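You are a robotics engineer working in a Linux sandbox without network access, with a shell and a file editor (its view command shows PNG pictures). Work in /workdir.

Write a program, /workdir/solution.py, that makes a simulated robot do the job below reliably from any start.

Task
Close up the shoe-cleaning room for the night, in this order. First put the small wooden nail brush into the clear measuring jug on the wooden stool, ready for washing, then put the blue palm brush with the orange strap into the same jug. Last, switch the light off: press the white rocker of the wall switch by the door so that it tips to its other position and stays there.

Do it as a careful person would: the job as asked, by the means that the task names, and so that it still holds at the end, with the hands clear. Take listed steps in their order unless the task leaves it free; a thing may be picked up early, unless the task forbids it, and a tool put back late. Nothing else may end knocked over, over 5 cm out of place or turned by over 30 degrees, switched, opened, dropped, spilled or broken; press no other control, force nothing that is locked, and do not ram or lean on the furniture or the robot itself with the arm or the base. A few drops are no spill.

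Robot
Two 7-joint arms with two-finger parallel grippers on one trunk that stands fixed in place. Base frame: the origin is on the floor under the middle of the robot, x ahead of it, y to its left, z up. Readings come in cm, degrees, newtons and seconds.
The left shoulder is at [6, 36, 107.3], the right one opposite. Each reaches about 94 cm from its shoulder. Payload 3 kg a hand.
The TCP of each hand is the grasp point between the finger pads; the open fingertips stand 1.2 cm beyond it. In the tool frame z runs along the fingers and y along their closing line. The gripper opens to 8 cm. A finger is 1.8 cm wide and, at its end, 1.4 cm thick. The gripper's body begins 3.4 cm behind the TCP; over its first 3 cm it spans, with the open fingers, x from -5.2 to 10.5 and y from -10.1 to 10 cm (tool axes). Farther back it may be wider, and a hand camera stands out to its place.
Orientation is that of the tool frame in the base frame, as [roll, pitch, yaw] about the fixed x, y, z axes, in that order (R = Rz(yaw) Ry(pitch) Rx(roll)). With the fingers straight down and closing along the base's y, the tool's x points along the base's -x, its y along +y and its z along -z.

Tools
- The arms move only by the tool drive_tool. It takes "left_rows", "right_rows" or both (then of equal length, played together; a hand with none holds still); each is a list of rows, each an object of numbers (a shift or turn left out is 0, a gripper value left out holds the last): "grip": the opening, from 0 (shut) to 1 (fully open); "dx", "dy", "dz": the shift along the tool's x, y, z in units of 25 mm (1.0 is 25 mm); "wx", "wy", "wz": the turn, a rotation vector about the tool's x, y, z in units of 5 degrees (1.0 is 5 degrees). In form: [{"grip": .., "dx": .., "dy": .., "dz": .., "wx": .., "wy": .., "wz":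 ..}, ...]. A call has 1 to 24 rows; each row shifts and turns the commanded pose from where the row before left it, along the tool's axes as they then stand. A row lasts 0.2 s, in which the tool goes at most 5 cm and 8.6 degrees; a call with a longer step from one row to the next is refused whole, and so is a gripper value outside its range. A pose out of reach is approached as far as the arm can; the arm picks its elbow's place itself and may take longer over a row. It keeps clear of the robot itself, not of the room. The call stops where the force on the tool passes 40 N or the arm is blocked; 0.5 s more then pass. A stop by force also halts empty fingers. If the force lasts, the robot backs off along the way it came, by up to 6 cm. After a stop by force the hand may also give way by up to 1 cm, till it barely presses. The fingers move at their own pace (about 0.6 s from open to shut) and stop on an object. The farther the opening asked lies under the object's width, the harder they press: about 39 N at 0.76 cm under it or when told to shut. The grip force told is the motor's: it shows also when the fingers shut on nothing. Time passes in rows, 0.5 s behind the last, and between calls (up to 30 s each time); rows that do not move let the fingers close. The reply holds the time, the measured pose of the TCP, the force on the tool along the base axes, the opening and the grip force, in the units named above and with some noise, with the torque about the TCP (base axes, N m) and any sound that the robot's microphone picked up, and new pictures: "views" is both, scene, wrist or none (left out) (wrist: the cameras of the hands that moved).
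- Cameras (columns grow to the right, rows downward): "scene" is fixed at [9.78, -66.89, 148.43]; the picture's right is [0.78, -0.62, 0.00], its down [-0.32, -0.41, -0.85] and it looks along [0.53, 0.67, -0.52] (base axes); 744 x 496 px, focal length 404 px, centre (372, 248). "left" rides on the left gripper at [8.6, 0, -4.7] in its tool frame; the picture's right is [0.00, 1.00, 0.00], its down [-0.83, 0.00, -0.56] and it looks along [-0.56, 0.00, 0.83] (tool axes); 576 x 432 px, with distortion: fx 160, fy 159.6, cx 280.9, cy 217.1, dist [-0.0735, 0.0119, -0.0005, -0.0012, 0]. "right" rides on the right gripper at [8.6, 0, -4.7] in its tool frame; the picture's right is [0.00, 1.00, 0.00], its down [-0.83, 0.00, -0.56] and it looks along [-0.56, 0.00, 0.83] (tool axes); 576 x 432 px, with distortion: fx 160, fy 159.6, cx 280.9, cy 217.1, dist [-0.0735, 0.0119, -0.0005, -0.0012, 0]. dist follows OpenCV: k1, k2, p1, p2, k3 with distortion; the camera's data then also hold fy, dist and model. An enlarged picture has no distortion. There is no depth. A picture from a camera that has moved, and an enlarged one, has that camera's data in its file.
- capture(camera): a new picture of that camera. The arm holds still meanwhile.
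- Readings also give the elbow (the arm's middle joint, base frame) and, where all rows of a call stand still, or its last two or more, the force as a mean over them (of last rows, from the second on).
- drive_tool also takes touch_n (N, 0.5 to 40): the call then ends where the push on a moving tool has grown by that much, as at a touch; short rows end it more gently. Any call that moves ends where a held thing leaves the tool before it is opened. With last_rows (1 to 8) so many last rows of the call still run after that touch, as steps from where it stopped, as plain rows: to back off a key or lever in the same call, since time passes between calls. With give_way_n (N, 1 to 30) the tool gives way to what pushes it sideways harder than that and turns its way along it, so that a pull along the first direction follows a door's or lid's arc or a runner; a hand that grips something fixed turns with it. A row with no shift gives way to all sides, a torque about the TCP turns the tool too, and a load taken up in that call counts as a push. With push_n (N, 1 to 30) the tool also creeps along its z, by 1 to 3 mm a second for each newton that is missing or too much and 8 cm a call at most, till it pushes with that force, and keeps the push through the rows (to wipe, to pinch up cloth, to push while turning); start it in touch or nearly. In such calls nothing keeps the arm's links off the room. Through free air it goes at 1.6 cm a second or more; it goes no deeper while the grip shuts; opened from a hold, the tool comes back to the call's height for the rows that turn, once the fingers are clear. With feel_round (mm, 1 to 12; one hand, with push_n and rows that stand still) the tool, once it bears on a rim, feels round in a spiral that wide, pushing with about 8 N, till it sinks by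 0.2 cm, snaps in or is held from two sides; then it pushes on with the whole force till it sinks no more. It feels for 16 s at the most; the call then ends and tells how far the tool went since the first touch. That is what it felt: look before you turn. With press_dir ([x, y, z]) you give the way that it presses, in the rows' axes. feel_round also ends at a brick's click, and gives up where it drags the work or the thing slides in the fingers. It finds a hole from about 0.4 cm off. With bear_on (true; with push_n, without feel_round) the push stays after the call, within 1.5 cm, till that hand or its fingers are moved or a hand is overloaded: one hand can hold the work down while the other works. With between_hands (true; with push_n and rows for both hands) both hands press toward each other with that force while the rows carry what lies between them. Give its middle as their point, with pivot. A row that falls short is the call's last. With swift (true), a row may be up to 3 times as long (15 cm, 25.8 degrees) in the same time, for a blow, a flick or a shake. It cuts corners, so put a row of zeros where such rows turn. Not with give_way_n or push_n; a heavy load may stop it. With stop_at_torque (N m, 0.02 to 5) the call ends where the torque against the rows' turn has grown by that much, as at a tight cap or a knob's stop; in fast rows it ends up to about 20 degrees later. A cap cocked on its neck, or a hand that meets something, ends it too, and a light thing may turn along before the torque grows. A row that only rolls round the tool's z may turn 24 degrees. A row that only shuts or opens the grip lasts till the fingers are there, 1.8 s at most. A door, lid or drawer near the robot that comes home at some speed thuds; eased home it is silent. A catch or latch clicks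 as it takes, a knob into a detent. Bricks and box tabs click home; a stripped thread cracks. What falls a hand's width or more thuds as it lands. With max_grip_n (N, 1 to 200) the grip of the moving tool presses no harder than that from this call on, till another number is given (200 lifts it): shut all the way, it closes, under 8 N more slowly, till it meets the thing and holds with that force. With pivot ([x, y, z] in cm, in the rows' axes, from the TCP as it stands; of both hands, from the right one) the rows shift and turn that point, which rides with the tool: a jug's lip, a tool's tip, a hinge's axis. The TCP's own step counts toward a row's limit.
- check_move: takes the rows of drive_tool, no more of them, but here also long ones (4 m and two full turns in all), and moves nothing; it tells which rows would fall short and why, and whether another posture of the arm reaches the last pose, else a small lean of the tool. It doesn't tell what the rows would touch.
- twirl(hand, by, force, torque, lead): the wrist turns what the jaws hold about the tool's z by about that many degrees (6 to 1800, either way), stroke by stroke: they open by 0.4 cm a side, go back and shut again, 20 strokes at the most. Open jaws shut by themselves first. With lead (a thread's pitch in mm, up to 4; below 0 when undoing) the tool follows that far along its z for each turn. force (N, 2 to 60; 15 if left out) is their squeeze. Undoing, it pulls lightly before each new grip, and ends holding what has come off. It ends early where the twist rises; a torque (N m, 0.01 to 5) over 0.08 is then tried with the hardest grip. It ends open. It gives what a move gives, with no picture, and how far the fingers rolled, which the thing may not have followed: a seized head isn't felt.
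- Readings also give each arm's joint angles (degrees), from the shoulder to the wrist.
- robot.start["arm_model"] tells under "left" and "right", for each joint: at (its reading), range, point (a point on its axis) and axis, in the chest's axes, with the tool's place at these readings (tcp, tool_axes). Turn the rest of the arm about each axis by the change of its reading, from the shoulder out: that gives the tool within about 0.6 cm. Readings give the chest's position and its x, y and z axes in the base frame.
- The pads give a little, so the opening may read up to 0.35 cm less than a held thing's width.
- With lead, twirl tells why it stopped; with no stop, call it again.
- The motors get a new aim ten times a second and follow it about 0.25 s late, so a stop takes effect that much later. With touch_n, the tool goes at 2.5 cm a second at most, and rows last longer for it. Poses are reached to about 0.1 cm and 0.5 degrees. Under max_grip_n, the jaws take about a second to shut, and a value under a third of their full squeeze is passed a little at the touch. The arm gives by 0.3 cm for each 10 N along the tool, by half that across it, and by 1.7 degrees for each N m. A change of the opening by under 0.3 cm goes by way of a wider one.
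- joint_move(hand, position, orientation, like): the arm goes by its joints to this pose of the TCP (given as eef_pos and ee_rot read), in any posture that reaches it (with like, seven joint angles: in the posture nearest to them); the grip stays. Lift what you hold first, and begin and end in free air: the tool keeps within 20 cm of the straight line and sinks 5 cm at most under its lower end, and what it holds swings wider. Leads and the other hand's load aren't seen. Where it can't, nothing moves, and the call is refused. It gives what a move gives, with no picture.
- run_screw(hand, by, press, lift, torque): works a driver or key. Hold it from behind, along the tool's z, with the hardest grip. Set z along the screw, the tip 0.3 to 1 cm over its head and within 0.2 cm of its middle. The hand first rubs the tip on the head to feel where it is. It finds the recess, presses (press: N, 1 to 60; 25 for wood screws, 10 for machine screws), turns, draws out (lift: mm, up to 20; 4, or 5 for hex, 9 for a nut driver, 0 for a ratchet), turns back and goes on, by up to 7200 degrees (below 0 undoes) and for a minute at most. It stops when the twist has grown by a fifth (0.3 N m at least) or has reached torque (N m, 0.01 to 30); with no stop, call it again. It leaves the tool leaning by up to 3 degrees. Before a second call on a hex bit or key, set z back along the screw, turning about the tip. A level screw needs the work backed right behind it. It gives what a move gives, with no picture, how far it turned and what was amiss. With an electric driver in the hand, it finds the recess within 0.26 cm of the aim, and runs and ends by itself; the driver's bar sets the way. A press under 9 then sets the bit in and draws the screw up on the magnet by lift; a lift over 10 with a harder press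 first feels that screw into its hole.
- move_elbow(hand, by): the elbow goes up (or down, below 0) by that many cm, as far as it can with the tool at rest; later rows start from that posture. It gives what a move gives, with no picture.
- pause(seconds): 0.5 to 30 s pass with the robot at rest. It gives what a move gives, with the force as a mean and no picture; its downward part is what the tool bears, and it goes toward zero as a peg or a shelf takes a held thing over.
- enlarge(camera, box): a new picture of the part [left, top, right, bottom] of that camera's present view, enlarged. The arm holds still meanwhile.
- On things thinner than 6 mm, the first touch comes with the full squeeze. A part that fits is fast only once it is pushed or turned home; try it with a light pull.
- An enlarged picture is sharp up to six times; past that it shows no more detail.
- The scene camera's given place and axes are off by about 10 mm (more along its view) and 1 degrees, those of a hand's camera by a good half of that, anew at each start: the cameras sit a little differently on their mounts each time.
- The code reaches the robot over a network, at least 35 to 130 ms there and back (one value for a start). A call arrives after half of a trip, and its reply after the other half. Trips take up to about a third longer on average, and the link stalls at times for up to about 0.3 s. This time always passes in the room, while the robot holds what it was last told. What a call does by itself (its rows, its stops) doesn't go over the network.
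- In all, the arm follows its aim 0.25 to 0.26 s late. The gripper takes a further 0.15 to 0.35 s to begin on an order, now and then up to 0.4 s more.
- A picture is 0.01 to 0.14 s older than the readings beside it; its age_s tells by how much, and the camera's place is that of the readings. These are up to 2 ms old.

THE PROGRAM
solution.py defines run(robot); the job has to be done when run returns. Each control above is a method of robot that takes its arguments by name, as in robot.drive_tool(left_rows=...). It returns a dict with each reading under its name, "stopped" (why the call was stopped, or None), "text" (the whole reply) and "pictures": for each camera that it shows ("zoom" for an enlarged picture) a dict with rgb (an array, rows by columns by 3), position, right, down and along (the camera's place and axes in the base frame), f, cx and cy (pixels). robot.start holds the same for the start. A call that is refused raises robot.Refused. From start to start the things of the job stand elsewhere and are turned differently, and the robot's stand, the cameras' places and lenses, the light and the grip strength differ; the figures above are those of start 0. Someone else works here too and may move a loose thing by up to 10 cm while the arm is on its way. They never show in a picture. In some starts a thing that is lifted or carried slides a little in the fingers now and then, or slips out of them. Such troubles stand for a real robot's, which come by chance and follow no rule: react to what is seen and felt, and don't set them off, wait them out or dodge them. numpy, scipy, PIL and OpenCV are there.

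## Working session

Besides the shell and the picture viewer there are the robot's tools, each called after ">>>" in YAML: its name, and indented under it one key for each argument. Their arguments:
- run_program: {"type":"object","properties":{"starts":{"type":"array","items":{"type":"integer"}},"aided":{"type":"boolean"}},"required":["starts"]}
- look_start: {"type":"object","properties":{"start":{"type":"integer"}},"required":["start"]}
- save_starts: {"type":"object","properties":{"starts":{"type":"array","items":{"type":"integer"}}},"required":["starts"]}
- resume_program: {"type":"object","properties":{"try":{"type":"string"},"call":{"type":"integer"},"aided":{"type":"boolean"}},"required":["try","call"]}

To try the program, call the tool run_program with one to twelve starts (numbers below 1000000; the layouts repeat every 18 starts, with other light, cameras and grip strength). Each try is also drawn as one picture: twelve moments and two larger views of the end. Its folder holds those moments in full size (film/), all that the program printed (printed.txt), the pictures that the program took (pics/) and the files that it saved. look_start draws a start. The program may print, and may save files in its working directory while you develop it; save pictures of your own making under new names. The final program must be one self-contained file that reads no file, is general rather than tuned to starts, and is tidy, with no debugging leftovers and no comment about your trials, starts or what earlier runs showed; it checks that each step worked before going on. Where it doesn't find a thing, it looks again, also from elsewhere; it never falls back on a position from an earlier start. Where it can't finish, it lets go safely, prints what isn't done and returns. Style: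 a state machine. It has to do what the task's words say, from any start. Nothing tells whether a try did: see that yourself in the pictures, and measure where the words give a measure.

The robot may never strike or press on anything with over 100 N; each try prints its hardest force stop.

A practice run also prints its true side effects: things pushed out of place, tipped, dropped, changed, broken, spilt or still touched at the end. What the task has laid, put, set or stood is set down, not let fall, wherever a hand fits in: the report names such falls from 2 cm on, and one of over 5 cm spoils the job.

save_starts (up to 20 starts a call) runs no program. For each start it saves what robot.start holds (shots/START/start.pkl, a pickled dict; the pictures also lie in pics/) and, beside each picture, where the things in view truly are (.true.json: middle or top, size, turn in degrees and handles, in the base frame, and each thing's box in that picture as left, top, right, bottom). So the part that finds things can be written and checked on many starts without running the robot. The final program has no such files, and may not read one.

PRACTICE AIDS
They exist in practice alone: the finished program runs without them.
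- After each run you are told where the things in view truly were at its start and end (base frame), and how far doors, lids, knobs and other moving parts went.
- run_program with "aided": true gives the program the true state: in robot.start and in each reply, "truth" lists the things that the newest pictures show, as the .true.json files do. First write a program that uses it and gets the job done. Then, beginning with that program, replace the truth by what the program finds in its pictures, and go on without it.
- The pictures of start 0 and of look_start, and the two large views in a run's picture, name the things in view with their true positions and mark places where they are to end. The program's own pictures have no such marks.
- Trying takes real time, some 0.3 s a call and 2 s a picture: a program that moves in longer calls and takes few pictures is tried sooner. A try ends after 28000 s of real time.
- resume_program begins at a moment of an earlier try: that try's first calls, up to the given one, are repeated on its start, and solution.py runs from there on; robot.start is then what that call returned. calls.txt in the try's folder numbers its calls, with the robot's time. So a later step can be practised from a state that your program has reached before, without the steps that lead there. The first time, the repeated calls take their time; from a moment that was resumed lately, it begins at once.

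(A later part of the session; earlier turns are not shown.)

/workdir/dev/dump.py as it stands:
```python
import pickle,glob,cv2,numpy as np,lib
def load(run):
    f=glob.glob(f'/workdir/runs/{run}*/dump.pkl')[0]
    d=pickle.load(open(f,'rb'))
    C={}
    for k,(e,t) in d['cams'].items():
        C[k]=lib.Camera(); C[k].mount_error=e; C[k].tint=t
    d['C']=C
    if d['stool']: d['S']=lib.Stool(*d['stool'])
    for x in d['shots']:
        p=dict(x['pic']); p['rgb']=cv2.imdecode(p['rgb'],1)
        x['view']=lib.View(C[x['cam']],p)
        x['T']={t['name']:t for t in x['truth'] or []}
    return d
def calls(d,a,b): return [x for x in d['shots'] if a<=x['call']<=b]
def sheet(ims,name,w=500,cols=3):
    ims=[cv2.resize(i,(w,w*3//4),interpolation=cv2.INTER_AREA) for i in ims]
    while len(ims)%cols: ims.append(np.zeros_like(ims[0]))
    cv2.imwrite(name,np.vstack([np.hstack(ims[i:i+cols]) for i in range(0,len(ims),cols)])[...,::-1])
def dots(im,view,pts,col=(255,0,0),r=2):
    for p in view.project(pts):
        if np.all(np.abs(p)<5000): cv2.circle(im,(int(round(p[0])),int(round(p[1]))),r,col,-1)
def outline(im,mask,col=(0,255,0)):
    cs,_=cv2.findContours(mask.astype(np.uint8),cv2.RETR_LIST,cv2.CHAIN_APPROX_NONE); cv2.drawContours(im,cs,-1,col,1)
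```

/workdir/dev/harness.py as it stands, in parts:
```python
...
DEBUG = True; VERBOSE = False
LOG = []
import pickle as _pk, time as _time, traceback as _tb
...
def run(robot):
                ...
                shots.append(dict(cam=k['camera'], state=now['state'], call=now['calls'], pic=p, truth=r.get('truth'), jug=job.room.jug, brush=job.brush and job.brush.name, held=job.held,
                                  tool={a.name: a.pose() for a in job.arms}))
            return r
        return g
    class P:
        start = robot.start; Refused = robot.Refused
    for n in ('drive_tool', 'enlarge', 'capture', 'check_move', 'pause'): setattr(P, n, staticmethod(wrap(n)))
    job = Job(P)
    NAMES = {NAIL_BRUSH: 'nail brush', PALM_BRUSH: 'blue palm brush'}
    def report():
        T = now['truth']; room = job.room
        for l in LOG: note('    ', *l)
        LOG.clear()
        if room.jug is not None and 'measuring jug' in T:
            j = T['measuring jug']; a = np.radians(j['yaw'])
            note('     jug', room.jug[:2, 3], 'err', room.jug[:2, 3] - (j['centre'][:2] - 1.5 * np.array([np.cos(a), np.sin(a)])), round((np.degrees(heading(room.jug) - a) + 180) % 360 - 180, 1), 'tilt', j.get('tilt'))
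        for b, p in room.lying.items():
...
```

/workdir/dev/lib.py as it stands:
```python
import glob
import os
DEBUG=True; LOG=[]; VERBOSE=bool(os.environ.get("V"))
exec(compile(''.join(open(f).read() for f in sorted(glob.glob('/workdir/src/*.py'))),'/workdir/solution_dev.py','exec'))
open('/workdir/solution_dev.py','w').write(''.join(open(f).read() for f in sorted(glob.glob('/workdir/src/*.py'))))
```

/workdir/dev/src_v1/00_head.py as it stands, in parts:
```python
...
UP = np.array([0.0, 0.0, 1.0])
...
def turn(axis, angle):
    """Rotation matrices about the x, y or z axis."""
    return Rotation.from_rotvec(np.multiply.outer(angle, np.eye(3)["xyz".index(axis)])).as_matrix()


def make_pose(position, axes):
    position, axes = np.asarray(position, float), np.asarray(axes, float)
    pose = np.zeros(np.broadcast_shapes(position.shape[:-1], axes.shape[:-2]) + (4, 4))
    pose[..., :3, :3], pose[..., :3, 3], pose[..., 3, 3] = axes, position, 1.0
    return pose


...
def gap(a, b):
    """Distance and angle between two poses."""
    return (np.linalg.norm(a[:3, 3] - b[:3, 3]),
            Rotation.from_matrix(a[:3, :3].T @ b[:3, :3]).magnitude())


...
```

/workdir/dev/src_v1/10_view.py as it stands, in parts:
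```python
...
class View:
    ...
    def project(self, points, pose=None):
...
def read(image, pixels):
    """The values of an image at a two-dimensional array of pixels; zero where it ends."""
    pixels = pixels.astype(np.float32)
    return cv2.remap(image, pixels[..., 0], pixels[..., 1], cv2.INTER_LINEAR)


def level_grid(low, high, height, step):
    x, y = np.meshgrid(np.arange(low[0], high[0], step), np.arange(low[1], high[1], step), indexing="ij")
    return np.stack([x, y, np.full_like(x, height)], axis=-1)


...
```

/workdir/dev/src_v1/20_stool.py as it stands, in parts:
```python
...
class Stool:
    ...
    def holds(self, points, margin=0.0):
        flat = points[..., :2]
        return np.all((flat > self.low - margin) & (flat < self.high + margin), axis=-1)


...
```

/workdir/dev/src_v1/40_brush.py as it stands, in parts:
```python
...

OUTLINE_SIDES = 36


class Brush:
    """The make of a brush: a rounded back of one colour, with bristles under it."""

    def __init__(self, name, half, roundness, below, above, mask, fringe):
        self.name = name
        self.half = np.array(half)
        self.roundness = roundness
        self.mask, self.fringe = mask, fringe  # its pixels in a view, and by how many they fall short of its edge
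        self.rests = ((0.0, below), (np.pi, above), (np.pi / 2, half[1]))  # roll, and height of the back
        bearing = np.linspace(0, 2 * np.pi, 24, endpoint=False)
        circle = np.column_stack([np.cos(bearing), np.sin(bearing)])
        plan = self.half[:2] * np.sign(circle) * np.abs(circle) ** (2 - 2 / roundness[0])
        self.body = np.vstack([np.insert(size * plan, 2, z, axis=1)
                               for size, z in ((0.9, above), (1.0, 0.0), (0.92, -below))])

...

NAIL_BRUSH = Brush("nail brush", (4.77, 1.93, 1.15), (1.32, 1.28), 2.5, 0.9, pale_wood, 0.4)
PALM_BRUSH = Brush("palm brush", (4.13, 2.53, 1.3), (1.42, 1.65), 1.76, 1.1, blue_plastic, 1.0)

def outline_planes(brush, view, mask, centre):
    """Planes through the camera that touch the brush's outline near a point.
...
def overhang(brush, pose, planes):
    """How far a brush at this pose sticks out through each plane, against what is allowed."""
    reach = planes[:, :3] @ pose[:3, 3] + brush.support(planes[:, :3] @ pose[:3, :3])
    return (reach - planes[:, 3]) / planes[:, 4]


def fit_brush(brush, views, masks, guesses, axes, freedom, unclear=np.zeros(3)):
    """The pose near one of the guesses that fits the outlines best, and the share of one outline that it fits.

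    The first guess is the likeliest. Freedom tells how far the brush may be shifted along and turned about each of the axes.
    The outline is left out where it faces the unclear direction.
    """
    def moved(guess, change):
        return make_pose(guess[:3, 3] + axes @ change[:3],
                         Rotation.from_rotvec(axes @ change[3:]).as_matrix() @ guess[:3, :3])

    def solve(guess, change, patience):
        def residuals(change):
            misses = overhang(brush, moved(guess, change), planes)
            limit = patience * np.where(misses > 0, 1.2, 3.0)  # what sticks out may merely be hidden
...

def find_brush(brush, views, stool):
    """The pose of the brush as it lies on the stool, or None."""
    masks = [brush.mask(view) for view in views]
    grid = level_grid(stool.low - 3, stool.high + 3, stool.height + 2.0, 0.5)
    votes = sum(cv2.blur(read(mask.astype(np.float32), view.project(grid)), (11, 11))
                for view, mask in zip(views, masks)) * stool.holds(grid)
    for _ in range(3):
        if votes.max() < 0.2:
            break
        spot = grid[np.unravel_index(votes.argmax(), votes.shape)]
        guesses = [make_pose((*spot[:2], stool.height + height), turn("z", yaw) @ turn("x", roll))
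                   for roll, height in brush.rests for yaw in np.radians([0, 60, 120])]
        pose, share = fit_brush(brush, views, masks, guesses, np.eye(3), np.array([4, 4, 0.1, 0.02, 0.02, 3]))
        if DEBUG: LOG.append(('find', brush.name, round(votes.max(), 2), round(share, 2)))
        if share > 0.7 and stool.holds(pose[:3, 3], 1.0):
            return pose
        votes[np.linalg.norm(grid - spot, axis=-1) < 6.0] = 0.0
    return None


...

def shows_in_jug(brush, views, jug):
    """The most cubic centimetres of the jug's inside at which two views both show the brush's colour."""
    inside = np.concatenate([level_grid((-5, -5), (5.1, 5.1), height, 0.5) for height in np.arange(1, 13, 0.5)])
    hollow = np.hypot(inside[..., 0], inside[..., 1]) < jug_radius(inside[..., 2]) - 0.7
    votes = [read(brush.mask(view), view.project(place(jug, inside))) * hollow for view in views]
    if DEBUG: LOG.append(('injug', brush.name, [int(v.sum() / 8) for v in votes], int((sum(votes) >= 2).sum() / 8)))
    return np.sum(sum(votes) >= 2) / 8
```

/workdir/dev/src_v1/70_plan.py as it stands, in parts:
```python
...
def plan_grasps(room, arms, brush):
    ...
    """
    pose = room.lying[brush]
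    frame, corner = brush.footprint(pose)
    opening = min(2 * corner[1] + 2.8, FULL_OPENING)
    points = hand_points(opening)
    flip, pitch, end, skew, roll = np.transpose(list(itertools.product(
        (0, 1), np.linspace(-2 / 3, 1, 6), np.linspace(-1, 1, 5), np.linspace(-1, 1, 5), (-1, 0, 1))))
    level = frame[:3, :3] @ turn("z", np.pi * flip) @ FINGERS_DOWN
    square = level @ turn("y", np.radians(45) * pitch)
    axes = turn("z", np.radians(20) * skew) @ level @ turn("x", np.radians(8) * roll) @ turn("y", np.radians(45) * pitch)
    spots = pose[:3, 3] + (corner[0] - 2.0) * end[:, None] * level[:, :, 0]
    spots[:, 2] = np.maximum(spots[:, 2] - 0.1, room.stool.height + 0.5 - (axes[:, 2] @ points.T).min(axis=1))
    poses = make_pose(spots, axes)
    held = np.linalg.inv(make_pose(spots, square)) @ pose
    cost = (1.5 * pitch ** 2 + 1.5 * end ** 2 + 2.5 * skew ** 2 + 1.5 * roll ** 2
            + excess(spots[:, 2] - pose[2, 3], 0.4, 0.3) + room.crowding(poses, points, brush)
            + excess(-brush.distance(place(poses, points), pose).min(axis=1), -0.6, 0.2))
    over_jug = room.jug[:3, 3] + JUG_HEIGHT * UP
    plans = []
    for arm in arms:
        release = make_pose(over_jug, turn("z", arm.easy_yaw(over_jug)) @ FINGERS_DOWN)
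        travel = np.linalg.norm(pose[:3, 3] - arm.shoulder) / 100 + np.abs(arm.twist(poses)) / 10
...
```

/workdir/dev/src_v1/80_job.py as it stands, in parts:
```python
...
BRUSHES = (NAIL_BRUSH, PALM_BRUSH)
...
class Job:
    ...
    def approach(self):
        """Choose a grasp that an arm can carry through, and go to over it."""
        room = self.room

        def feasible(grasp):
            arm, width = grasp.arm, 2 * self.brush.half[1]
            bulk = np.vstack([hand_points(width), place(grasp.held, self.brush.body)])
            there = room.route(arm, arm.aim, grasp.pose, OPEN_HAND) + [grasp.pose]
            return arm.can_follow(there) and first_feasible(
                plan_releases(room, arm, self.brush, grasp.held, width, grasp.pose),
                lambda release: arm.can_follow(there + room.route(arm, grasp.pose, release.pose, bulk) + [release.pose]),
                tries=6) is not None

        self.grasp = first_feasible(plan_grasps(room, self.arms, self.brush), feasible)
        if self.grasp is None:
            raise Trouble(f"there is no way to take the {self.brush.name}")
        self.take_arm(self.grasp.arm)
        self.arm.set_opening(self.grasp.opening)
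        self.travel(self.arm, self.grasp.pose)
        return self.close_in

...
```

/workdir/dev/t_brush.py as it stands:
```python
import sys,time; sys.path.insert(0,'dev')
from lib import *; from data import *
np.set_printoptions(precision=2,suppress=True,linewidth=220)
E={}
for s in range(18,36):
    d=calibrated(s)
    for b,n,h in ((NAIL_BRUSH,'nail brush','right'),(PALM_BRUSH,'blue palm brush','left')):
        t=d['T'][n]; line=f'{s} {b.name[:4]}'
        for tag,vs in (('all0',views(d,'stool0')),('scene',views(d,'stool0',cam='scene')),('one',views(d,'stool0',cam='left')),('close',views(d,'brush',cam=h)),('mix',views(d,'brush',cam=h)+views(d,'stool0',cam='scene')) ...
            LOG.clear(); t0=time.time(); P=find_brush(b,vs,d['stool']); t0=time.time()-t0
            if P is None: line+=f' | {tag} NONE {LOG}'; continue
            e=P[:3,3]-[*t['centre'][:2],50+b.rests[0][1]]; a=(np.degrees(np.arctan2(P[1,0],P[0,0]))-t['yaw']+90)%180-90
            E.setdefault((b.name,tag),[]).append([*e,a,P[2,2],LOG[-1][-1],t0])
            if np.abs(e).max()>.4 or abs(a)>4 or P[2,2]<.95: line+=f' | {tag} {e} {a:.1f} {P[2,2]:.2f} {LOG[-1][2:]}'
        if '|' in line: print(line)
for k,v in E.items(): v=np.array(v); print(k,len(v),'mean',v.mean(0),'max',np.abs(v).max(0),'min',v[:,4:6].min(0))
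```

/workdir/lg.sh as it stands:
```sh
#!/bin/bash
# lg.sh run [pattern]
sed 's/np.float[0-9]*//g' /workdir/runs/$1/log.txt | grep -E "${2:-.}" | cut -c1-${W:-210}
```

```bash
cd /workdir; python - <<'EOF'
p='src/40_brush.py'; s=open(p).read()
a=s.index('def find_brush('); b=s.index('def shows_in_jug(')
s=s[:a]+'''def confirm_brush(brush, views, pose):
    """The pose, a little corrected, if the views bear out that the brush is still there; else None."""
    fitted, share = fit_brush(brush, views, [brush.mask(view) for view in views], [pose], np.eye(3),
                              np.repeat([0.12, 0.02], 3))
    if DEBUG: LOG.append(('confirm', brush.name, round(share, 2), np.round(gap(fitted, pose), 2)))
    return fitted if share > 0.45 and gap(fitted, pose)[0] < 0.4 else None


def find_brush(brush, views, stool, rise=0.0):
    """The pose of the brush as it lies on the stool, or on something that much higher; or None."""
    masks = [brush.mask(view) for view in views]
    grid = level_grid(stool.low - 3, stool.high + 3, stool.height + rise + 2.0, 0.5)
    votes = sum(cv2.blur(read(mask.astype(np.float32), view.project(grid)), (11, 11))
                for view, mask in zip(views, masks)) * stool.holds(grid)
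    for _ in range(3):
        if votes.max() < 0.2:
            break
        spot = grid[np.unravel_index(votes.argmax(), votes.shape)]
        guesses = [make_pose((*spot[:2], stool.height + rise + height), turn("z", yaw) @ turn("x", roll))
                   for roll, height in brush.rests for yaw in np.radians([0, 60, 120])]
        for freedom, least in ((LYING_FLAT, 0.7), (PROPPED_UP, 0.85)):
            pose, share = fit_brush(brush, views, masks, guesses, np.eye(3), freedom)
            if DEBUG: LOG.append(('find', brush.name, rise, least, round(votes.max(), 2), round(share, 2), pose[:3, 3].round(1)))
            if share > least and stool.holds(pose[:3, 3], 1.0) and -1.0 < pose[2, 3] - spot[2] < 4.0:
                return pose
        votes[np.linalg.norm(grid - spot, axis=-1) < 6.0] = 0.0
    return None


def find_held_brush(brush, views, tool, held):
    """The pose in the tool's frame of a brush that may have slid between the fingers, or None."""
    pose = confirm_brush(brush, views, tool @ held)
    if pose is None:
        guesses = [tool @ make_pose(held[:3, 3], turn("y", swing) @ held[:3, :3]) for swing in (0.0, -0.7, 0.7)]
        pose, share = fit_brush(brush, views, [brush.mask(view) for view in views], guesses, tool[:3, :3],
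                                BETWEEN_FINGERS, unclear=-tool[:3, 2])
        if DEBUG: LOG.append(('held', brush.name, round(share, 2), (np.linalg.inv(tool) @ pose)[:3, 3].round(2)))
        if share < 0.4 or gap(pose, tool)[0] > brush.half[0] + 1.0:
            return None
    return np.linalg.inv(tool) @ pose


'''+s[b:]
s=s.replace('''OUTLINE_SIDES = 36
''','''OUTLINE_SIDES = 36
# How far a brush may be shifted along and turned about three axes from where it is expected.
LYING_FLAT = np.array([4.0, 4.0, 0.1, 0.02, 0.02, 3.0])
PROPPED_UP = np.array([4.0, 4.0, 1.0, 0.3, 0.3, 3.0])
BETWEEN_FINGERS = np.array([0.7, 0.15, 0.4, 0.08, 0.25, 0.12])
''')
s=s.replace('''    The first guess is the likeliest. Freedom tells how far the brush may be shifted along and turned about each of the axes.
    The outline is left out where it faces the unclear direction.
''','''    The first guess is the likeliest. The outline is left out where it faces the unclear direction.
''')
open(p,'w').write(s)

p='src/70_plan.py'; s=open(p).read()
s=s.replace('''    square = level @ turn("y", np.radians(45) * pitch)
    axes = turn("z", np.radians(20) * skew) @ level @ turn("x", np.radians(8) * roll) @ turn("y", np.radians(45) * pitch)
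''','''    axes = (turn("z", np.radians(20) * skew) @ level
            @ turn("x", np.radians(8) * roll) @ turn("y", np.radians(45) * pitch))
''')
s=s.replace("held = np.linalg.inv(make_pose(spots, square)) @ pose","held = np.linalg.inv(poses) @ pose")
open(p,'w').write(s)
EOF
cat > dev/t_conf.py <<'EOF'
import dump,lib,sys,glob,numpy as np,itertools
from lib import *
np.set_printoptions(precision=2,suppress=True,linewidth=220)
N={'nail brush':'nail brush','palm brush':'blue palm brush'}
rng=np.random.default_rng(0)
for run in sys.argv[1:]:
  for f in sorted(glob.glob(f'/workdir/runs/{run}*/dump.pkl')):
    d=dump.load(f.split('/')[-2]+'/../'+f.split('/')[-2]) if 0 else dump.load(f.split('/')[-2].replace('start','start')+'[/]'[:0])
    S=[x for x in d['shots'] if x['state']=='close_in']
    groups=[]
    for x in S:
        if groups and x['call']==groups[-1][-1]['call']+1 and x['cam']!='scene': groups[-1].append(x)
        else: groups.append([x])
    for g in groups[1::2]:
        b={k.name:k for k in BRUSHES}[g[0]['brush']]; t=g[0]['T'][N[b.name]]; V=[x['view'] for x in g]
        P=make_pose([*t['centre'][:2],d['S'].height+b.rests[0][1]],turn('z',np.radians(t['yaw'])))
        lib.LOG.clear(); r=confirm_brush(b,V,P); line=f"{f.split('/')[-2]} c{g[0]['call']} {b.name[:4]} z{min(x[2,3] for x in g[0]['tool'].values()):.0f} true {lib.LOG[-1][2]} {lib.LOG[-1][3]} | wrongly kept:"
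        for sh,yaw in (((.7,0,0),0),((-.7,0,0),0),((0,.7,0),0),((0,-.7,0),0),((1.5,0,0),0),((-1.5,0,0),0),((3,0,0),0),((-3,0,0),0),((0,1.5,0),0),((0,0,0),15),((0,0,0),-30)):
            Q=P@make_pose(sh,turn('z',np.radians(yaw))); r=confirm_brush(b,V,Q)
            if r is not None: line+=f' {sh[:2]},{yaw}:{lib.LOG[-1][2]}/{gap(r,P)[0]:.1f},{np.degrees(gap(r,P)[1]):.0f}'
        print(line)
EOF
sed -i "s#f=glob.glob(f'/workdir/runs/{run}\*/dump.pkl')\[0\]#f=(glob.glob(f'/workdir/runs/{run}/dump.pkl') or glob.glob(f'/workdir/runs/{run}*/dump.pkl'))[0]#" dev/dump.py; cd dev; python t_conf.py 011 010
```

```text
011_start0 c43 nail z69 true 1.0 [0.23 0.01] | wrongly kept: (0, 0),15:1.0/0.2,4
011_start0 c50 nail z56 true 1.0 [0.15 0.01] | wrongly kept: (0, 0),15:0.64/0.2,10
011_start0 c91 palm z69 true 1.0 [0.19 0.01] | wrongly kept: (0, 0),15:1.0/0.2,9 (0, 0),-30:0.94/0.1,28
011_start0 c98 palm z55 true 1.0 [0.16 0.02] | wrongly kept: (0, 0),15:0.69/0.4,13
011_start11 c43 nail z69 true 1.0 [0.12 0.01] | wrongly kept: (0, 0),15:1.0/0.1,3
011_start11 c50 nail z56 true 0.78 [0.13 0.01] | wrongly kept: (0, 0),15:0.56/0.4,10
011_start11 c90 palm z69 true 1.0 [0.11 0.01] | wrongly kept: (0, 0),15:1.0/0.1,7 (0, 0),-30:0.61/0.1,27
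011_start11 c97 palm z55 true 1.0 [0.12 0.03] | wrongly kept: (0, 0),15:1.0/0.1,9 (0, 0),-30:0.61/0.3,29
011_start12 c43 nail z69 true 1.0 [0.11 0.02] | wrongly kept: (0, 0),15:1.0/0.1,3
011_start12 c50 nail z56 true 1.0 [0.13 0.02] | wrongly kept: (-3, 0),0:0.64/2.7,1
011_start12 c71 nail z69 true 1.0 [0.12 0.02] | wrongly kept: (0, 0),15:1.0/0.1,3
011_start12 c78 nail z56 true 1.0 [0.11 0.02] | wrongly kept: (-3, 0),0:0.64/2.8,1
011_start12 c119 palm z68 true 1.0 [0.04 0.  ] | wrongly kept: (0, 0),15:1.0/0.1,11 (0, 0),-30:0.67/0.1,28
011_start12 c126 palm z55 true 1.0 [0.01 0.  ] | wrongly kept: (0, 0),15:0.58/0.3,12 (0, 0),-30:0.56/0.3,29
011_start14 c43 nail z69 true 1.0 [0.13 0.01] | wrongly kept: (0, 0),15:1.0/0.2,3
011_start14 c50 nail z56 true 1.0 [0.12 0.01] | wrongly kept: (0, 0),15:0.83/0.2,4
011_start14 c90 palm z69 true 1.0 [0.11 0.02] | wrongly kept: (0, 0),15:1.0/0.1,8 (0, 0),-30:0.67/0.2,27
011_start14 c97 palm z56 true 1.0 [0.04 0.01] | wrongly kept: (0, 0),15:0.47/0.2,12
011_start17 c43 nail z69 true 1.0 [0.09 0.01] | wrongly kept: (0, 0),15:1.0/0.1,2
011_start17 c50 nail z56 true 0.97 [0.14 0.01] | wrongly kept: (0, 0),15:0.78/0.1,4
011_start17 c91 palm z69 true 1.0 [0.08 0.01] | wrongly kept: (0, 0),15:1.0/0.1,12 (0, 0),-30:0.81/0.2,28
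011_start17 c98 palm z55 true 1.0 [0.05 0.01] | wrongly kept: (0, 0),15:0.61/0.3,12
011_start7 c43 nail z69 true 1.0 [0.32 0.01] | wrongly kept: (0, 0),15:1.0/0.2,8 (0, 0),-30:0.53/0.3,27
011_start7 c50 nail z56 true 1.0 [0.33 0.03] | wrongly kept: (0, 0),15:1.0/0.3,9
011_start7 c76 nail z69 true 1.0 [0.32 0.01] | wrongly kept: (0, 0),15:1.0/0.2,8 (0, 0),-30:0.56/0.3,27
011_start7 c83 nail z56 true 1.0 [0.34 0.04] | wrongly kept: (0, 0),15:1.0/0.3,10
011_start7 c109 nail z69 true 1.0 [0.34 0.01] | wrongly kept: (0, 0),15:1.0/0.3,8 (0, 0),-30:0.61/0.4,27
011_start7 c116 nail z56 true 1.0 [0.34 0.03] | wrongly kept: (0, 0),15:1.0/0.3,9
011_start7 c161 palm z69 true 0.92 [0.23 0.04] | wrongly kept: (0, 0),15:0.92/0.3,10 (0, 0),-30:0.64/0.3,27
011_start7 c168 palm z56 true 0.64 [0.14 0.04] | wrongly kept: (0.7, 0),0:0.75/0.4,2 (0, -0.7),0:0.56/0.5,2 (0, 0),-30:0.83/0.2,28
011_start7 c189 palm z69 true 1.0 [0.35 0.02] | wrongly kept: (0, 0.7),0:1.0/0.6,1 (0, 0),-30:0.58/0.2,29
011_start7 c196 palm z55 true 0.56 [0.23 0.03] | wrongly kept: (0.7, 0),0:0.72/0.5,2 (0, -0.7),0:0.56/0.5,1 (0, 0),-30:0.86/0.2,29
011_start7 c202 palm z55 true 0.67 [0.23 0.03] | wrongly kept: (0.7, 0),0:0.72/0.5,3 (0, 0),-30:0.86/0.1,29
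010_start4 c43 nail z68 true 1.0 [0.09 0.01] | wrongly kept: (0, 0),15:1.0/0.1,4
010_start4 c50 nail z56 true 1.0 [0.1  0.02] | wrongly kept: (0, 0),15:0.94/0.2,6
010_start4 c70 nail z69 true 0.0 [0. 0.] | wrongly kept:
010_start4 c77 nail z56 true 0.0 [0. 0.] | wrongly kept:
010_start4 c117 palm z69 true 1.0 [0.09 0.02] | wrongly kept: (0, 0),15:0.69/0.2,12
010_start4 c124 palm z55 true 1.0 [0.16 0.02] | wrongly kept: (0.7, 0),0:0.75/0.4,1 (0, 0),15:0.67/0.3,12
```

```bash
cd /workdir; python - <<'EOF'
p='src/40_brush.py'; s=open(p).read()
a=s.index('def fit_brush('); b=s.index('def shows_in_jug(')
s=s[:a]+'''class Guess(NamedTuple):
    """A pose that a brush may have, how far it may be off along and about three axes, and how unlikely it is."""
    pose: np.ndarray
    freedom: np.ndarray
    doubt: float


def fit_brush(brush, views, masks, guesses, axes=np.eye(3), unclear=np.zeros(3)):
    """The pose near one of the guesses that fits the outlines best, and the share of one outline that it fits.

    The outlines are left out where they face the unclear direction.
    """
    def moved(guess, change):
        return make_pose(guess.pose[:3, 3] + axes @ change[:3],
                         Rotation.from_rotvec(axes @ change[3:]).as_matrix() @ guess.pose[:3, :3])

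    def solve(guess, change, patience):
        def residuals(change):
            misses = overhang(brush, moved(guess, change), planes)
            limit = patience * np.where(misses > 0, 1.2, 3.0)  # what sticks out may merely be hidden
            return np.append(misses / np.hypot(1, misses / limit), change / guess.freedom)

        fit = least_squares(residuals, change, x_scale=[1, 1, 1, 0.3, 0.3, 0.3], ftol=1e-4, max_nfev=30)
        return fit.cost + guess.doubt, guess, fit.x

    best = guesses[0].pose
    fits = fresh = [(0.0, guess, np.zeros(6)) for guess in guesses]
    for patience in (3.0, 1.0):
        outlines = [outline_planes(brush, view, mask, best[:3, 3]) for view, mask in zip(views, masks)]
        planes = np.vstack(outlines)
        planes = planes[planes[:, :3] @ unclear < 0.35]
        if len(planes) < OUTLINE_SIDES / 3:
            return best, 0.0
        fits = sorted((solve(guess, change, patience) for _, guess, change in fits), key=lambda fit: fit[0])
        best = moved(*fits[0][1:])
        if DEBUG: LAST[:] = [(f[0] - f[1].doubt, f[1], moved(*f[1:])) for f in fits]
        fits = fits[:5] + fresh[:2]
    return best, max(np.sum(np.abs(overhang(brush, best, planes)) < 2) for planes in outlines) / OUTLINE_SIDES


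def find_brush(brush, views, stool, rise=0.0):
    """The pose of the brush as it lies on the stool, or on something that much higher; or None."""
    masks = [brush.mask(view) for view in views]
    grid = level_grid(stool.low - 3, stool.high + 3, stool.height + rise + 2.0, 0.5)
    votes = sum(cv2.blur(read(mask.astype(np.float32), view.project(grid)), (11, 11))
                for view, mask in zip(views, masks)) * stool.holds(grid)
    for _ in range(3):
        if votes.max() < 0.2:
            break
        spot = grid[np.unravel_index(votes.argmax(), votes.shape)]
        guesses = [Guess(make_pose(spot + (height - 2.0) * UP, turn("z", yaw) @ turn("x", roll)), freedom, doubt)
                   for roll, height, freedom, doubt in brush.rests for yaw in np.radians([0, 60, 120])]
        pose, share = fit_brush(brush, views, masks, guesses)
        if DEBUG: LOG.append(('find', brush.name, rise, round(votes.max(), 2), round(share, 2), pose[:3, 3].round(1), pose[2, 2].round(2)))
        if share > 0.7 and stool.holds(pose[:3, 3], 1.0) and -1.5 < pose[2, 3] - spot[2] < 4.0:
            return pose
        votes[np.linalg.norm(grid - spot, axis=-1) < 6.0] = 0.0
    return None


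def refind_brush(brush, views, last):
    """The pose of a brush that lies where it was last seen or close to it, or None."""
    guesses = [Guess(last, UNMOVED, 0.0), Guess(last, LYING_FLAT, CHANGE_DOUBT)]
    pose, share = fit_brush(brush, views, [brush.mask(view) for view in views], guesses)
    if DEBUG: LOG.append(('refind', brush.name, round(share, 2), np.round(gap(pose, last), 2)))
    return pose if share > 0.5 and gap(pose, last)[0] < 1.0 else None


def find_held_brush(brush, views, tool, held):
    """The pose in the tool's frame of a brush that may have slid between the fingers, or None."""
    guesses = [Guess(tool @ held, UNMOVED, 0.0)] + [
        Guess(tool @ make_pose((0, 0, 0), turn("y", swing)) @ held, BETWEEN_FINGERS, CHANGE_DOUBT + 3 * abs(swing))
        for swing in (0.0, -0.7, 0.7)]
    pose, share = fit_brush(brush, views, [brush.mask(view) for view in views], guesses, tool[:3, :3], -tool[:3, 2])
    if DEBUG: LOG.append(('held', brush.name, round(share, 2), np.round(gap(pose, tool @ held), 2)))
    return np.linalg.inv(tool) @ pose if share > 0.4 and gap(pose, tool)[0] < brush.half[0] + 1.0 else None


'''+s[b:]
s=s.replace('''LYING_FLAT = np''','''UNMOVED = np.array([0.12, 0.12, 0.12, 0.02, 0.02, 0.02])
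LYING_FLAT = np''')
s=s.replace('''BETWEEN_FINGERS = np.array([0.7, 0.15, 0.4, 0.08, 0.25, 0.12])
''','''BETWEEN_FINGERS = np.array([0.7, 0.15, 0.4, 0.08, 0.25, 0.12])
CHANGE_DOUBT = 6.0
''')
s=s.replace('''        self.rests = ((0.0, below), (np.pi, above), (np.pi / 2, half[1]))  # roll, and height of the back
''','''        self.rests = (  # the ways it can lie: roll, height of the back, freedom and doubt
            (0.0, below, LYING_FLAT, 0.0), (np.pi, above, LYING_FLAT, 4.0),
            (np.pi / 2, half[1], LYING_FLAT, 3.0), (0.0, below + 1.0, PROPPED_UP, 20.0))
''')
open(p,'w').write(s)
EOF
sed -i 's/LOG=\[\]; VERBOSE/LOG=[]; LAST=[]; VERBOSE/' dev/lib.py; sed -i 's/^LOG = \[\]/LOG = []; LAST = []/' dev/harness.py
cat > dev/t_conf.py <<'EOF'
import dump,lib,sys,glob,numpy as np,itertools
from lib import *
np.set_printoptions(precision=2,suppress=True,linewidth=220)
N={'nail brush':'nail brush','palm brush':'blue palm brush'}
def gain():
    u=min([f for f in lib.LAST if f[1].freedom is UNMOVED],key=lambda f:f[0]); o=min([f for f in lib.LAST if f[1].freedom is not UNMOVED],key=lambda f:f[0])
    return u[0]-o[0],u[2],o[2]
def groups_of(d,state):
    groups=[]
    for x in d['shots']:
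        if x['state']!=state: continue
        if groups and x['call']==groups[-1][-1]['call']+1 and x['cam']!='scene': groups[-1].append(x)
        else: groups.append([x])
    return groups
if __name__=='__main__':
 for run in sys.argv[1:]:
  for f in sorted(glob.glob(f'/workdir/runs/{run}*/dump.pkl')):
    d=dump.load(f.split('/')[-2])
    for g in groups_of(d,'close_in')[1::2]:
        b={k.name:k for k in BRUSHES}[g[0]['brush']]; t=g[0]['T'][N[b.name]]; V=[x['view'] for x in g]
        P=make_pose([*t['centre'][:2],d['S'].height+b.rests[0][1]],turn('z',np.radians(t['yaw'])))
        lib.LOG.clear(); r=refind_brush(b,V,P); G,u,o=gain()
        line=f"{f.split('/')[-2]} c{g[0]['call']} {b.name[:4]} z{min(x[2,3] for x in g[0]['tool'].values()):.0f} true {lib.LOG[-1][2]} gain {G:.1f} loose err {gap(o,P)[0]:.1f},{np.degrees(gap(o,P)[1]):.0f} | "
        for sh,yaw in (((.7,0,0),0),((0,.7,0),0),((-3,0,0),0),((0,0,0),15),((0,0,0),-30)):
            Q=P@make_pose(sh,turn('z',np.radians(yaw))); r=refind_brush(b,V,Q)
            line+=f' {gain()[0]:.0f}:'+('-' if r is None else f'{gap(r,P)[0]:.1f},{np.degrees(gap(r,P)[1]):.0f}')
        print(line)
EOF
cd dev; python t_conf.py 011; cd ..; python dev/t_brush.py
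```

```text
011_start0 c43 nail z69 true 1.0 gain 0.7 loose err 0.2,1 |  19:0.2,1 9:0.2,1 156:- 70:0.2,1 102:0.2,1
011_start0 c50 nail z56 true 1.0 gain 0.9 loose err 0.2,1 |  11:0.2,1 8:0.2,1 145:- 45:0.2,1 76:0.2,1
011_start0 c91 palm z69 true 1.0 gain 0.2 loose err 0.2,1 |  11:0.2,1 17:0.2,1 215:- 43:0.2,1 77:0.2,1
011_start0 c98 palm z55 true 1.0 gain 0.9 loose err 0.2,2 |  9:0.2,2 15:0.2,2 62:- 20:0.2,2 48:0.2,2
011_start11 c43 nail z69 true 1.0 gain 0.0 loose err 0.1,0 |  15:0.1,0 13:0.1,0 221:- 73:0.1,0 152:0.1,0
011_start11 c50 nail z56 true 0.78 gain 0.4 loose err 0.1,1 |  12:0.1,1 13:0.1,1 182:- 66:0.1,1 95:0.1,1
011_start11 c90 palm z69 true 1.0 gain 0.1 loose err 0.1,1 |  16:0.1,1 13:0.1,1 215:- 53:0.1,1 91:0.1,1
011_start11 c97 palm z55 true 1.0 gain 0.6 loose err 0.1,2 |  14:0.1,2 12:0.1,2 153:- 36:0.1,2 81:0.1,2
011_start12 c43 nail z69 true 1.0 gain 0.3 loose err 0.1,1 |  19:0.1,1 13:0.1,1 207:- 70:0.1,1 146:0.1,1
011_start12 c50 nail z56 true 1.0 gain 0.3 loose err 0.1,1 |  19:0.1,1 13:0.1,1 105:- 58:0.1,1 101:0.1,1
011_start12 c71 nail z69 true 1.0 gain 0.3 loose err 0.1,1 |  20:0.1,1 14:0.1,1 208:- 71:0.1,1 146:0.1,1
011_start12 c78 nail z56 true 1.0 gain 0.2 loose err 0.1,1 |  19:0.1,1 14:0.1,1 102:- 61:0.1,1 100:0.1,1
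011_start12 c119 palm z68 true 1.0 gain 0.1 loose err 0.0,0 |  16:0.0,0 14:0.0,0 151:- 39:0.0,0 74:0.0,0
011_start12 c126 palm z55 true 1.0 gain 0.0 loose err 0.0,0 |  15:0.0,0 16:0.0,0 95:- 40:0.0,0 54:0.0,0
011_start14 c43 nail z69 true 1.0 gain 0.6 loose err 0.1,1 |  21:0.1,1 22:0.1,1 225:- 71:0.1,1 147:0.1,1
011_start14 c50 nail z56 true 1.0 gain -0.0 loose err 0.1,1 |  16:0.1,1 18:0.1,1 204:- 64:0.1,1 112:0.1,1
011_start14 c90 palm z69 true 1.0 gain -0.1 loose err 0.1,1 |  16:0.1,1 18:0.1,1 211:- 51:0.1,1 113:0.1,1
011_start14 c97 palm z56 true 1.0 gain 0.0 loose err 0.0,0 |  14:0.0,0 15:0.0,0 117:- 32:0.0,0 57:0.0,0
011_start17 c43 nail z69 true 1.0 gain 0.3 loose err 0.1,1 |  12:0.1,1 16:0.1,1 219:- 76:0.1,1 141:0.1,1
011_start17 c50 nail z56 true 0.97 gain 0.0 loose err 0.1,1 |  12:0.1,1 17:0.1,1 137:- 70:0.1,1 87:0.1,1
011_start17 c91 palm z69 true 1.0 gain 0.3 loose err 0.1,1 |  17:0.1,1 13:0.1,1 143:- 35:0.1,1 66:0.1,1
011_start17 c98 palm z55 true 1.0 gain 0.1 loose err 0.0,1 |  17:0.0,1 14:0.0,1 199:- 35:0.0,1 71:0.0,1
011_start7 c43 nail z69 true 1.0 gain 3.1 loose err 0.3,0 |  30:0.3,0 10:0.3,0 205:- 59:0.3,0 133:0.3,0
011_start7 c50 nail z56 true 1.0 gain 2.0 loose err 0.4,2 |  26:0.4,2 10:0.4,2 172:- 51:0.4,2 112:0.4,2
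011_start7 c76 nail z69 true 1.0 gain 3.3 loose err 0.3,1 |  30:0.3,1 9:0.3,1 206:- 58:0.3,1 135:0.3,1
011_start7 c83 nail z56 true 1.0 gain 2.4 loose err 0.4,2 |  27:0.4,2 10:0.4,2 172:- 49:0.4,2 113:0.4,2
011_start7 c109 nail z69 true 1.0 gain 3.6 loose err 0.4,1 |  31:0.4,1 10:0.4,1 203:- 55:0.4,1 134:0.4,1
011_start7 c116 nail z56 true 1.0 gain 2.5 loose err 0.4,2 |  28:- 11:0.4,2 157:- 48:0.4,2 114:0.4,2
011_start7 c161 palm z69 true 0.92 gain 1.1 loose err 0.3,3 |  9:0.3,3 13:0.3,3 208:- 33:0.3,3 81:0.3,3
011_start7 c168 palm z56 true 0.64 gain 4.8 loose err 0.2,9 |  10:0.2,9 17:0.2,9 133:- 24:0.2,9 17:0.2,9
011_start7 c189 palm z69 true 1.0 gain 5.1 loose err 0.5,1 |  9:0.5,1 3:0.6,1 5:- 13:0.5,1 38:0.5,1
011_start7 c196 palm z55 true 0.56 gain 3.3 loose err 0.2,12 |  7:0.2,12 13:0.2,12 109:- 17:0.2,12 5:0.2,29
011_start7 c202 palm z55 true 0.67 gain 3.4 loose err 0.2,13 |  12:0.3,14 18:0.3,14 128:- 21:0.2,13 8:0.2,13
('nail brush', 'all0') 18 mean [-0.01  0.01  0.06  0.19  1.    1.    0.11] max [0.14 0.11 0.19 1.12 1.   1.   0.14] min [1. 1.]
('nail brush', 'scene') 18 mean [-0.02  0.02  0.02  0.09  1.    1.    0.08] max [0.12 0.16 0.18 1.37 1.   1.   0.1 ] min [1. 1.]
('nail brush', 'one') 18 mean [-0.02 -0.02  0.03  0.16  1.    1.    0.08] max [0.15 0.12 0.17 1.16 1.   1.   0.11] min [1. 1.]
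('nail brush', 'close') 18 mean [-0.03  0.01  0.05  0.06  1.    1.    0.11] max [0.12 0.08 0.19 0.7  1.   1.   0.23] min [1. 1.]
('nail brush', 'mix') 18 mean [-0.03  0.01  0.05  0.05  1.    1.    0.11] max [0.12 0.07 0.19 0.7  1.   1.   0.13] min [1. 1.]
('palm brush', 'all0') 18 mean [-0.02  0.    0.04  0.04  1.    1.    0.08] max [0.11 0.12 0.17 0.96 1.   1.   0.11] min [1. 1.]
('palm brush', 'scene') 18 mean [-0.03  0.02  0.02  0.    1.    1.    0.07] max [0.12 0.12 0.17 1.16 1.   1.   0.09] min [1. 1.]
('palm brush', 'one') 18 mean [-0.01 -0.01  0.03  0.13  1.    1.    0.08] max [0.11 0.12 0.17 1.41 1.   1.   0.11] min [1. 1.]
('palm brush', 'close') 18 mean [-0.03  0.02  0.02  0.01  1.    1.    0.09] max [0.12 0.16 0.19 0.47 1.   1.   0.11] min [1. 1.]
('palm brush', 'mix') 18 mean [-0.03  0.02  0.03  0.01  1.    1.    0.09] max [0.12 0.15 0.18 0.46 1.   1.   0.11] min [1. 1.]
```

```bash
cd /workdir; ./lg.sh 011_start12 'close_in|put_in' ; ./lg.sh 011_start11 'close_in'; for s in 0 7 12 11 14 17; do ./lg.sh 011_start$s 'stool|take_stock c'; done; cat > dev/fk.py <<'EOF'
import pickle,numpy as np
from scipy.spatial.transform import Rotation as R
D=pickle.load(open('/workdir/shots/0/start.pkl','rb'))
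def fk(h,q):
    m=D['arm_model'][h]; P=np.array(m['point']+[m['tcp']]); A=np.array(m['axis'])
    for i in range(7):
        r=R.from_rotvec(A[i]*np.radians(q[i]-m['at'][i])).as_matrix()
        P[i+1:]=(P[i+1:]-P[i])@r.T+P[i]; A[i+1:]=A[i+1:]@r.T
    return P+[0,0,107.3],A
if __name__=='__main__':
    import sys
    np.set_printoptions(precision=1,suppress=True)
    P,A=fk(sys.argv[1],list(map(float,sys.argv[2:]))); print('elbow',P[3],'wrist',P[4],'ax6',A[5],'tcp',P[7])
EOF
python dev/fk.py right 42 63 -4 134 -36 -14 -16
```

```text
[57s c53] close_in cpu 2.6 right [28.13, -11.0, 54.25] [172.0, -0.1, -89.7] w 6.69 q [ 42  63  -4 134 -36 -14 -16] aimerr [0. 0. 0.]
[82s c81] close_in cpu 2.7 right [28.09, -11.04, 52.28] [172.0, -0.1, -89.8] w 6.69 q [ 44  68  -7 129 -48 -16  -3] aimerr [-0.06 -0.    0.13]
[100s c95] put_in cpu 0.0 right [43.53, 9.18, 66.1] [-180.0, 0.0, -84.9] w 4.35 q [ 28  55  20 107 -41  25 -18] aimerr [-0.13 -0.01  0.05]
[128s c129] close_in cpu 2.3 right [26.78, 19.4, 51.6] [180.0, -0.1, -21.2] w 8.0 q [ 41  82  26  85 -64  29 -53] aimerr [-0.11 -0.11  0.1 ]
[143s c143] put_in cpu 0.0 right [43.61, 9.1, 68.45] [-179.9, 9.8, -40.1] w 6.26 q [  9  60  36 108 -48  30 -66] aimerr [ 0.02 -0.17 -0.1 ]
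[58s c53] close_in cpu 2.6 right [45.72, -20.45, 52.19] [179.7, 0.0, -62.3] w 6.7 q [ 19  68  -7 117 -55  -8 -47] aimerr [ 0.01 -0.01 -0.04]
[101s c100] close_in cpu 2.2 right [29.89, 11.99, 51.5] [-179.8, -0.3, -124.1] w 7.98 q [ 41  75  16  97 -61  18  49] aimerr [-0.01 -0.06 -0.13]
[24s c17]      stool [ 34.75 -34.75] [78.25 27.25] 49.80425254946724
[39s c35] take_stock cpu 0.8 right [42.09, -29.85, 112.04] [-179.8, -0.1, 180.0] w 7.98 q [-15 -37  21 144  13  72  -2] aimerr [0.09 0.15 0.04]
[88s c83] take_stock cpu 1.0 right [41.87, -29.86, 111.96] [179.9, 0.1, 179.6] w 7.94 q [-18 -38  23 144  15  72  -3] aimerr [-0.13  0.14 -0.04]
[135s c131] take_stock cpu 0.9 left [42.01, 29.82, 112.05] [-179.7, 0.0, 179.8] w 7.98 q [ 20 -35  -9 144  -5  70  14] aimerr [ 0.01 -0.18  0.05]
[24s c17]      stool [ 37.75 -28.25] [80.75 32.25] 50.0362241027924
[40s c35] take_stock cpu 0.7 right [42.15, -30.15, 111.97] [180.0, -0.2, -179.9] w 7.99 q [-12 -36  18 144  11  71  -1] aimerr [ 0.15 -0.15 -0.03]
[70s c68] take_stock cpu 0.9 right [42.12, -29.99, 111.81] [179.9, -0.4, -179.9] w 6.63 q [-12 -36  18 144  11  71  -1] aimerr [ 0.12  0.01 -0.19]
[100s c101] take_stock cpu 0.9 right [41.95, -30.05, 111.85] [179.7, 0.0, -179.7] w 6.63 q [-14 -37  20 145  13  71  -2] aimerr [-0.05 -0.05 -0.15]
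[150s c153] take_stock cpu 1.3 left [59.2, 11.89, 88.25] [179.9, -0.2, 129.6] w 8.0 q [ 20  21   4 120  -3  39 -24] aimerr [-0.05 -0.11  0.21]
[172s c184] take_stock cpu 1.0 left [42.19, 29.96, 112.09] [-179.9, 0.1, 179.7] w 8.0 q [ 12 -34  -2 144  -1  70  10] aimerr [ 0.19 -0.04  0.09]
[217s c234] take_stock cpu 0.9 left [42.41, 29.83, 111.89] [179.8, 0.0, 179.9] w 7.98 q [ 27 -35 -15 144  -9  70  18] aimerr [ 0.41 -0.17 -0.11]
[23s c17]      stool [ 20.25 -36.75] [62.75 22.75] 49.80008210216053
[38s c35] take_stock cpu 0.7 right [41.89, -29.9, 112.04] [-179.8, 0.2, 179.8] w 7.99 q [  3 -35   6 145   3  70   7] aimerr [-0.11  0.1   0.04]
[62s c63] take_stock cpu 0.8 right [42.0, -30.1, 112.06] [179.8, 0.2, -179.9] w 6.69 q [-14 -37  20 144  12  72  -2] aimerr [ 0.   -0.1   0.06]
[106s c110] take_stock cpu 1.2 right [41.73, -29.98, 112.1] [179.9, 0.1, 179.8] w 8.0 q [-12 -37  18 145  12  72  -1] aimerr [-0.27  0.02  0.1 ]
[151s c158] take_stock cpu 0.8 right [41.89, -30.25, 112.08] [-180.0, -0.1, -179.9] w 7.96 q [-30 -42  32 144  22  75 -11] aimerr [-0.11 -0.25  0.08]
[23s c17]      stool [ 20.25 -27.25] [63.25 32.75] 49.90803072897395
[38s c35] take_stock cpu 0.7 right [42.08, -30.0, 112.2] [179.9, 0.0, -179.8] w 7.99 q [-23 -39  27 144  17  73  -7] aimerr [0.08 0.   0.2 ]
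[82s c82] take_stock cpu 1.0 right [42.1, -30.09, 111.87] [179.8, 0.2, 179.8] w 7.98 q [-18 -38  23 144  15  72  -4] aimerr [ 0.1  -0.09 -0.13]
[122s c129] take_stock cpu 0.8 right [42.0, -30.0, 111.87] [-179.9, 0.2, -179.8] w 7.96 q [-24 -40  28 144  18  73  -8] aimerr [ 0.    0.   -0.13]
[24s c17]      stool [ 28.75 -29.25] [71.25 31.25] 50.17328987507314
[37s c35] take_stock cpu 0.7 right [42.09, -30.07, 111.96] [-179.9, 0.1, 179.9] w 8.04 q [  2 -35   6 145   4  70   6] aimerr [ 0.09 -0.07 -0.04]
[80s c82] take_stock cpu 1.2 right [42.06, -29.82, 111.86] [-179.9, 0.1, 180.0] w 7.99 q [  9 -35   1 145   0  70   9] aimerr [ 0.06  0.18 -0.14]
[129s c137] take_stock cpu 0.8 left [42.1, 30.22, 111.95] [180.0, -0.1, -179.9] w 7.98 q [ 18 -35  -7 144  -4  70  13] aimerr [ 0.1   0.22 -0.05]
[23s c17]      stool [ 29.25 -37.75] [72.25 23.25] 49.948942357153406
[37s c35] take_stock cpu 0.7 right [41.83, -29.7, 112.17] [-179.9, 0.2, 179.7] w 8.01 q [ -3 -36  11 145   7  71   4] aimerr [-0.17  0.3   0.17]
[78s c82] take_stock cpu 0.9 right [41.91, -30.02, 111.85] [-179.9, 0.2, 179.8] w 8.0 q [  6 -35   3 145   2  70   8] aimerr [-0.09 -0.02 -0.15]
[124s c130] take_stock cpu 0.9 right [42.16, -29.93, 112.13] [180.0, 0.2, -179.9] w 7.99 q [  2 -35   7 144   4  70   6] aimerr [0.16 0.07 0.13]
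elbow [ 30.1 -15.1 114.3] wrist [ 29.1 -19.1  75.2] ax6 [-1.   0.3  0.1] tcp [ 28.8 -10.6  54.4]
```

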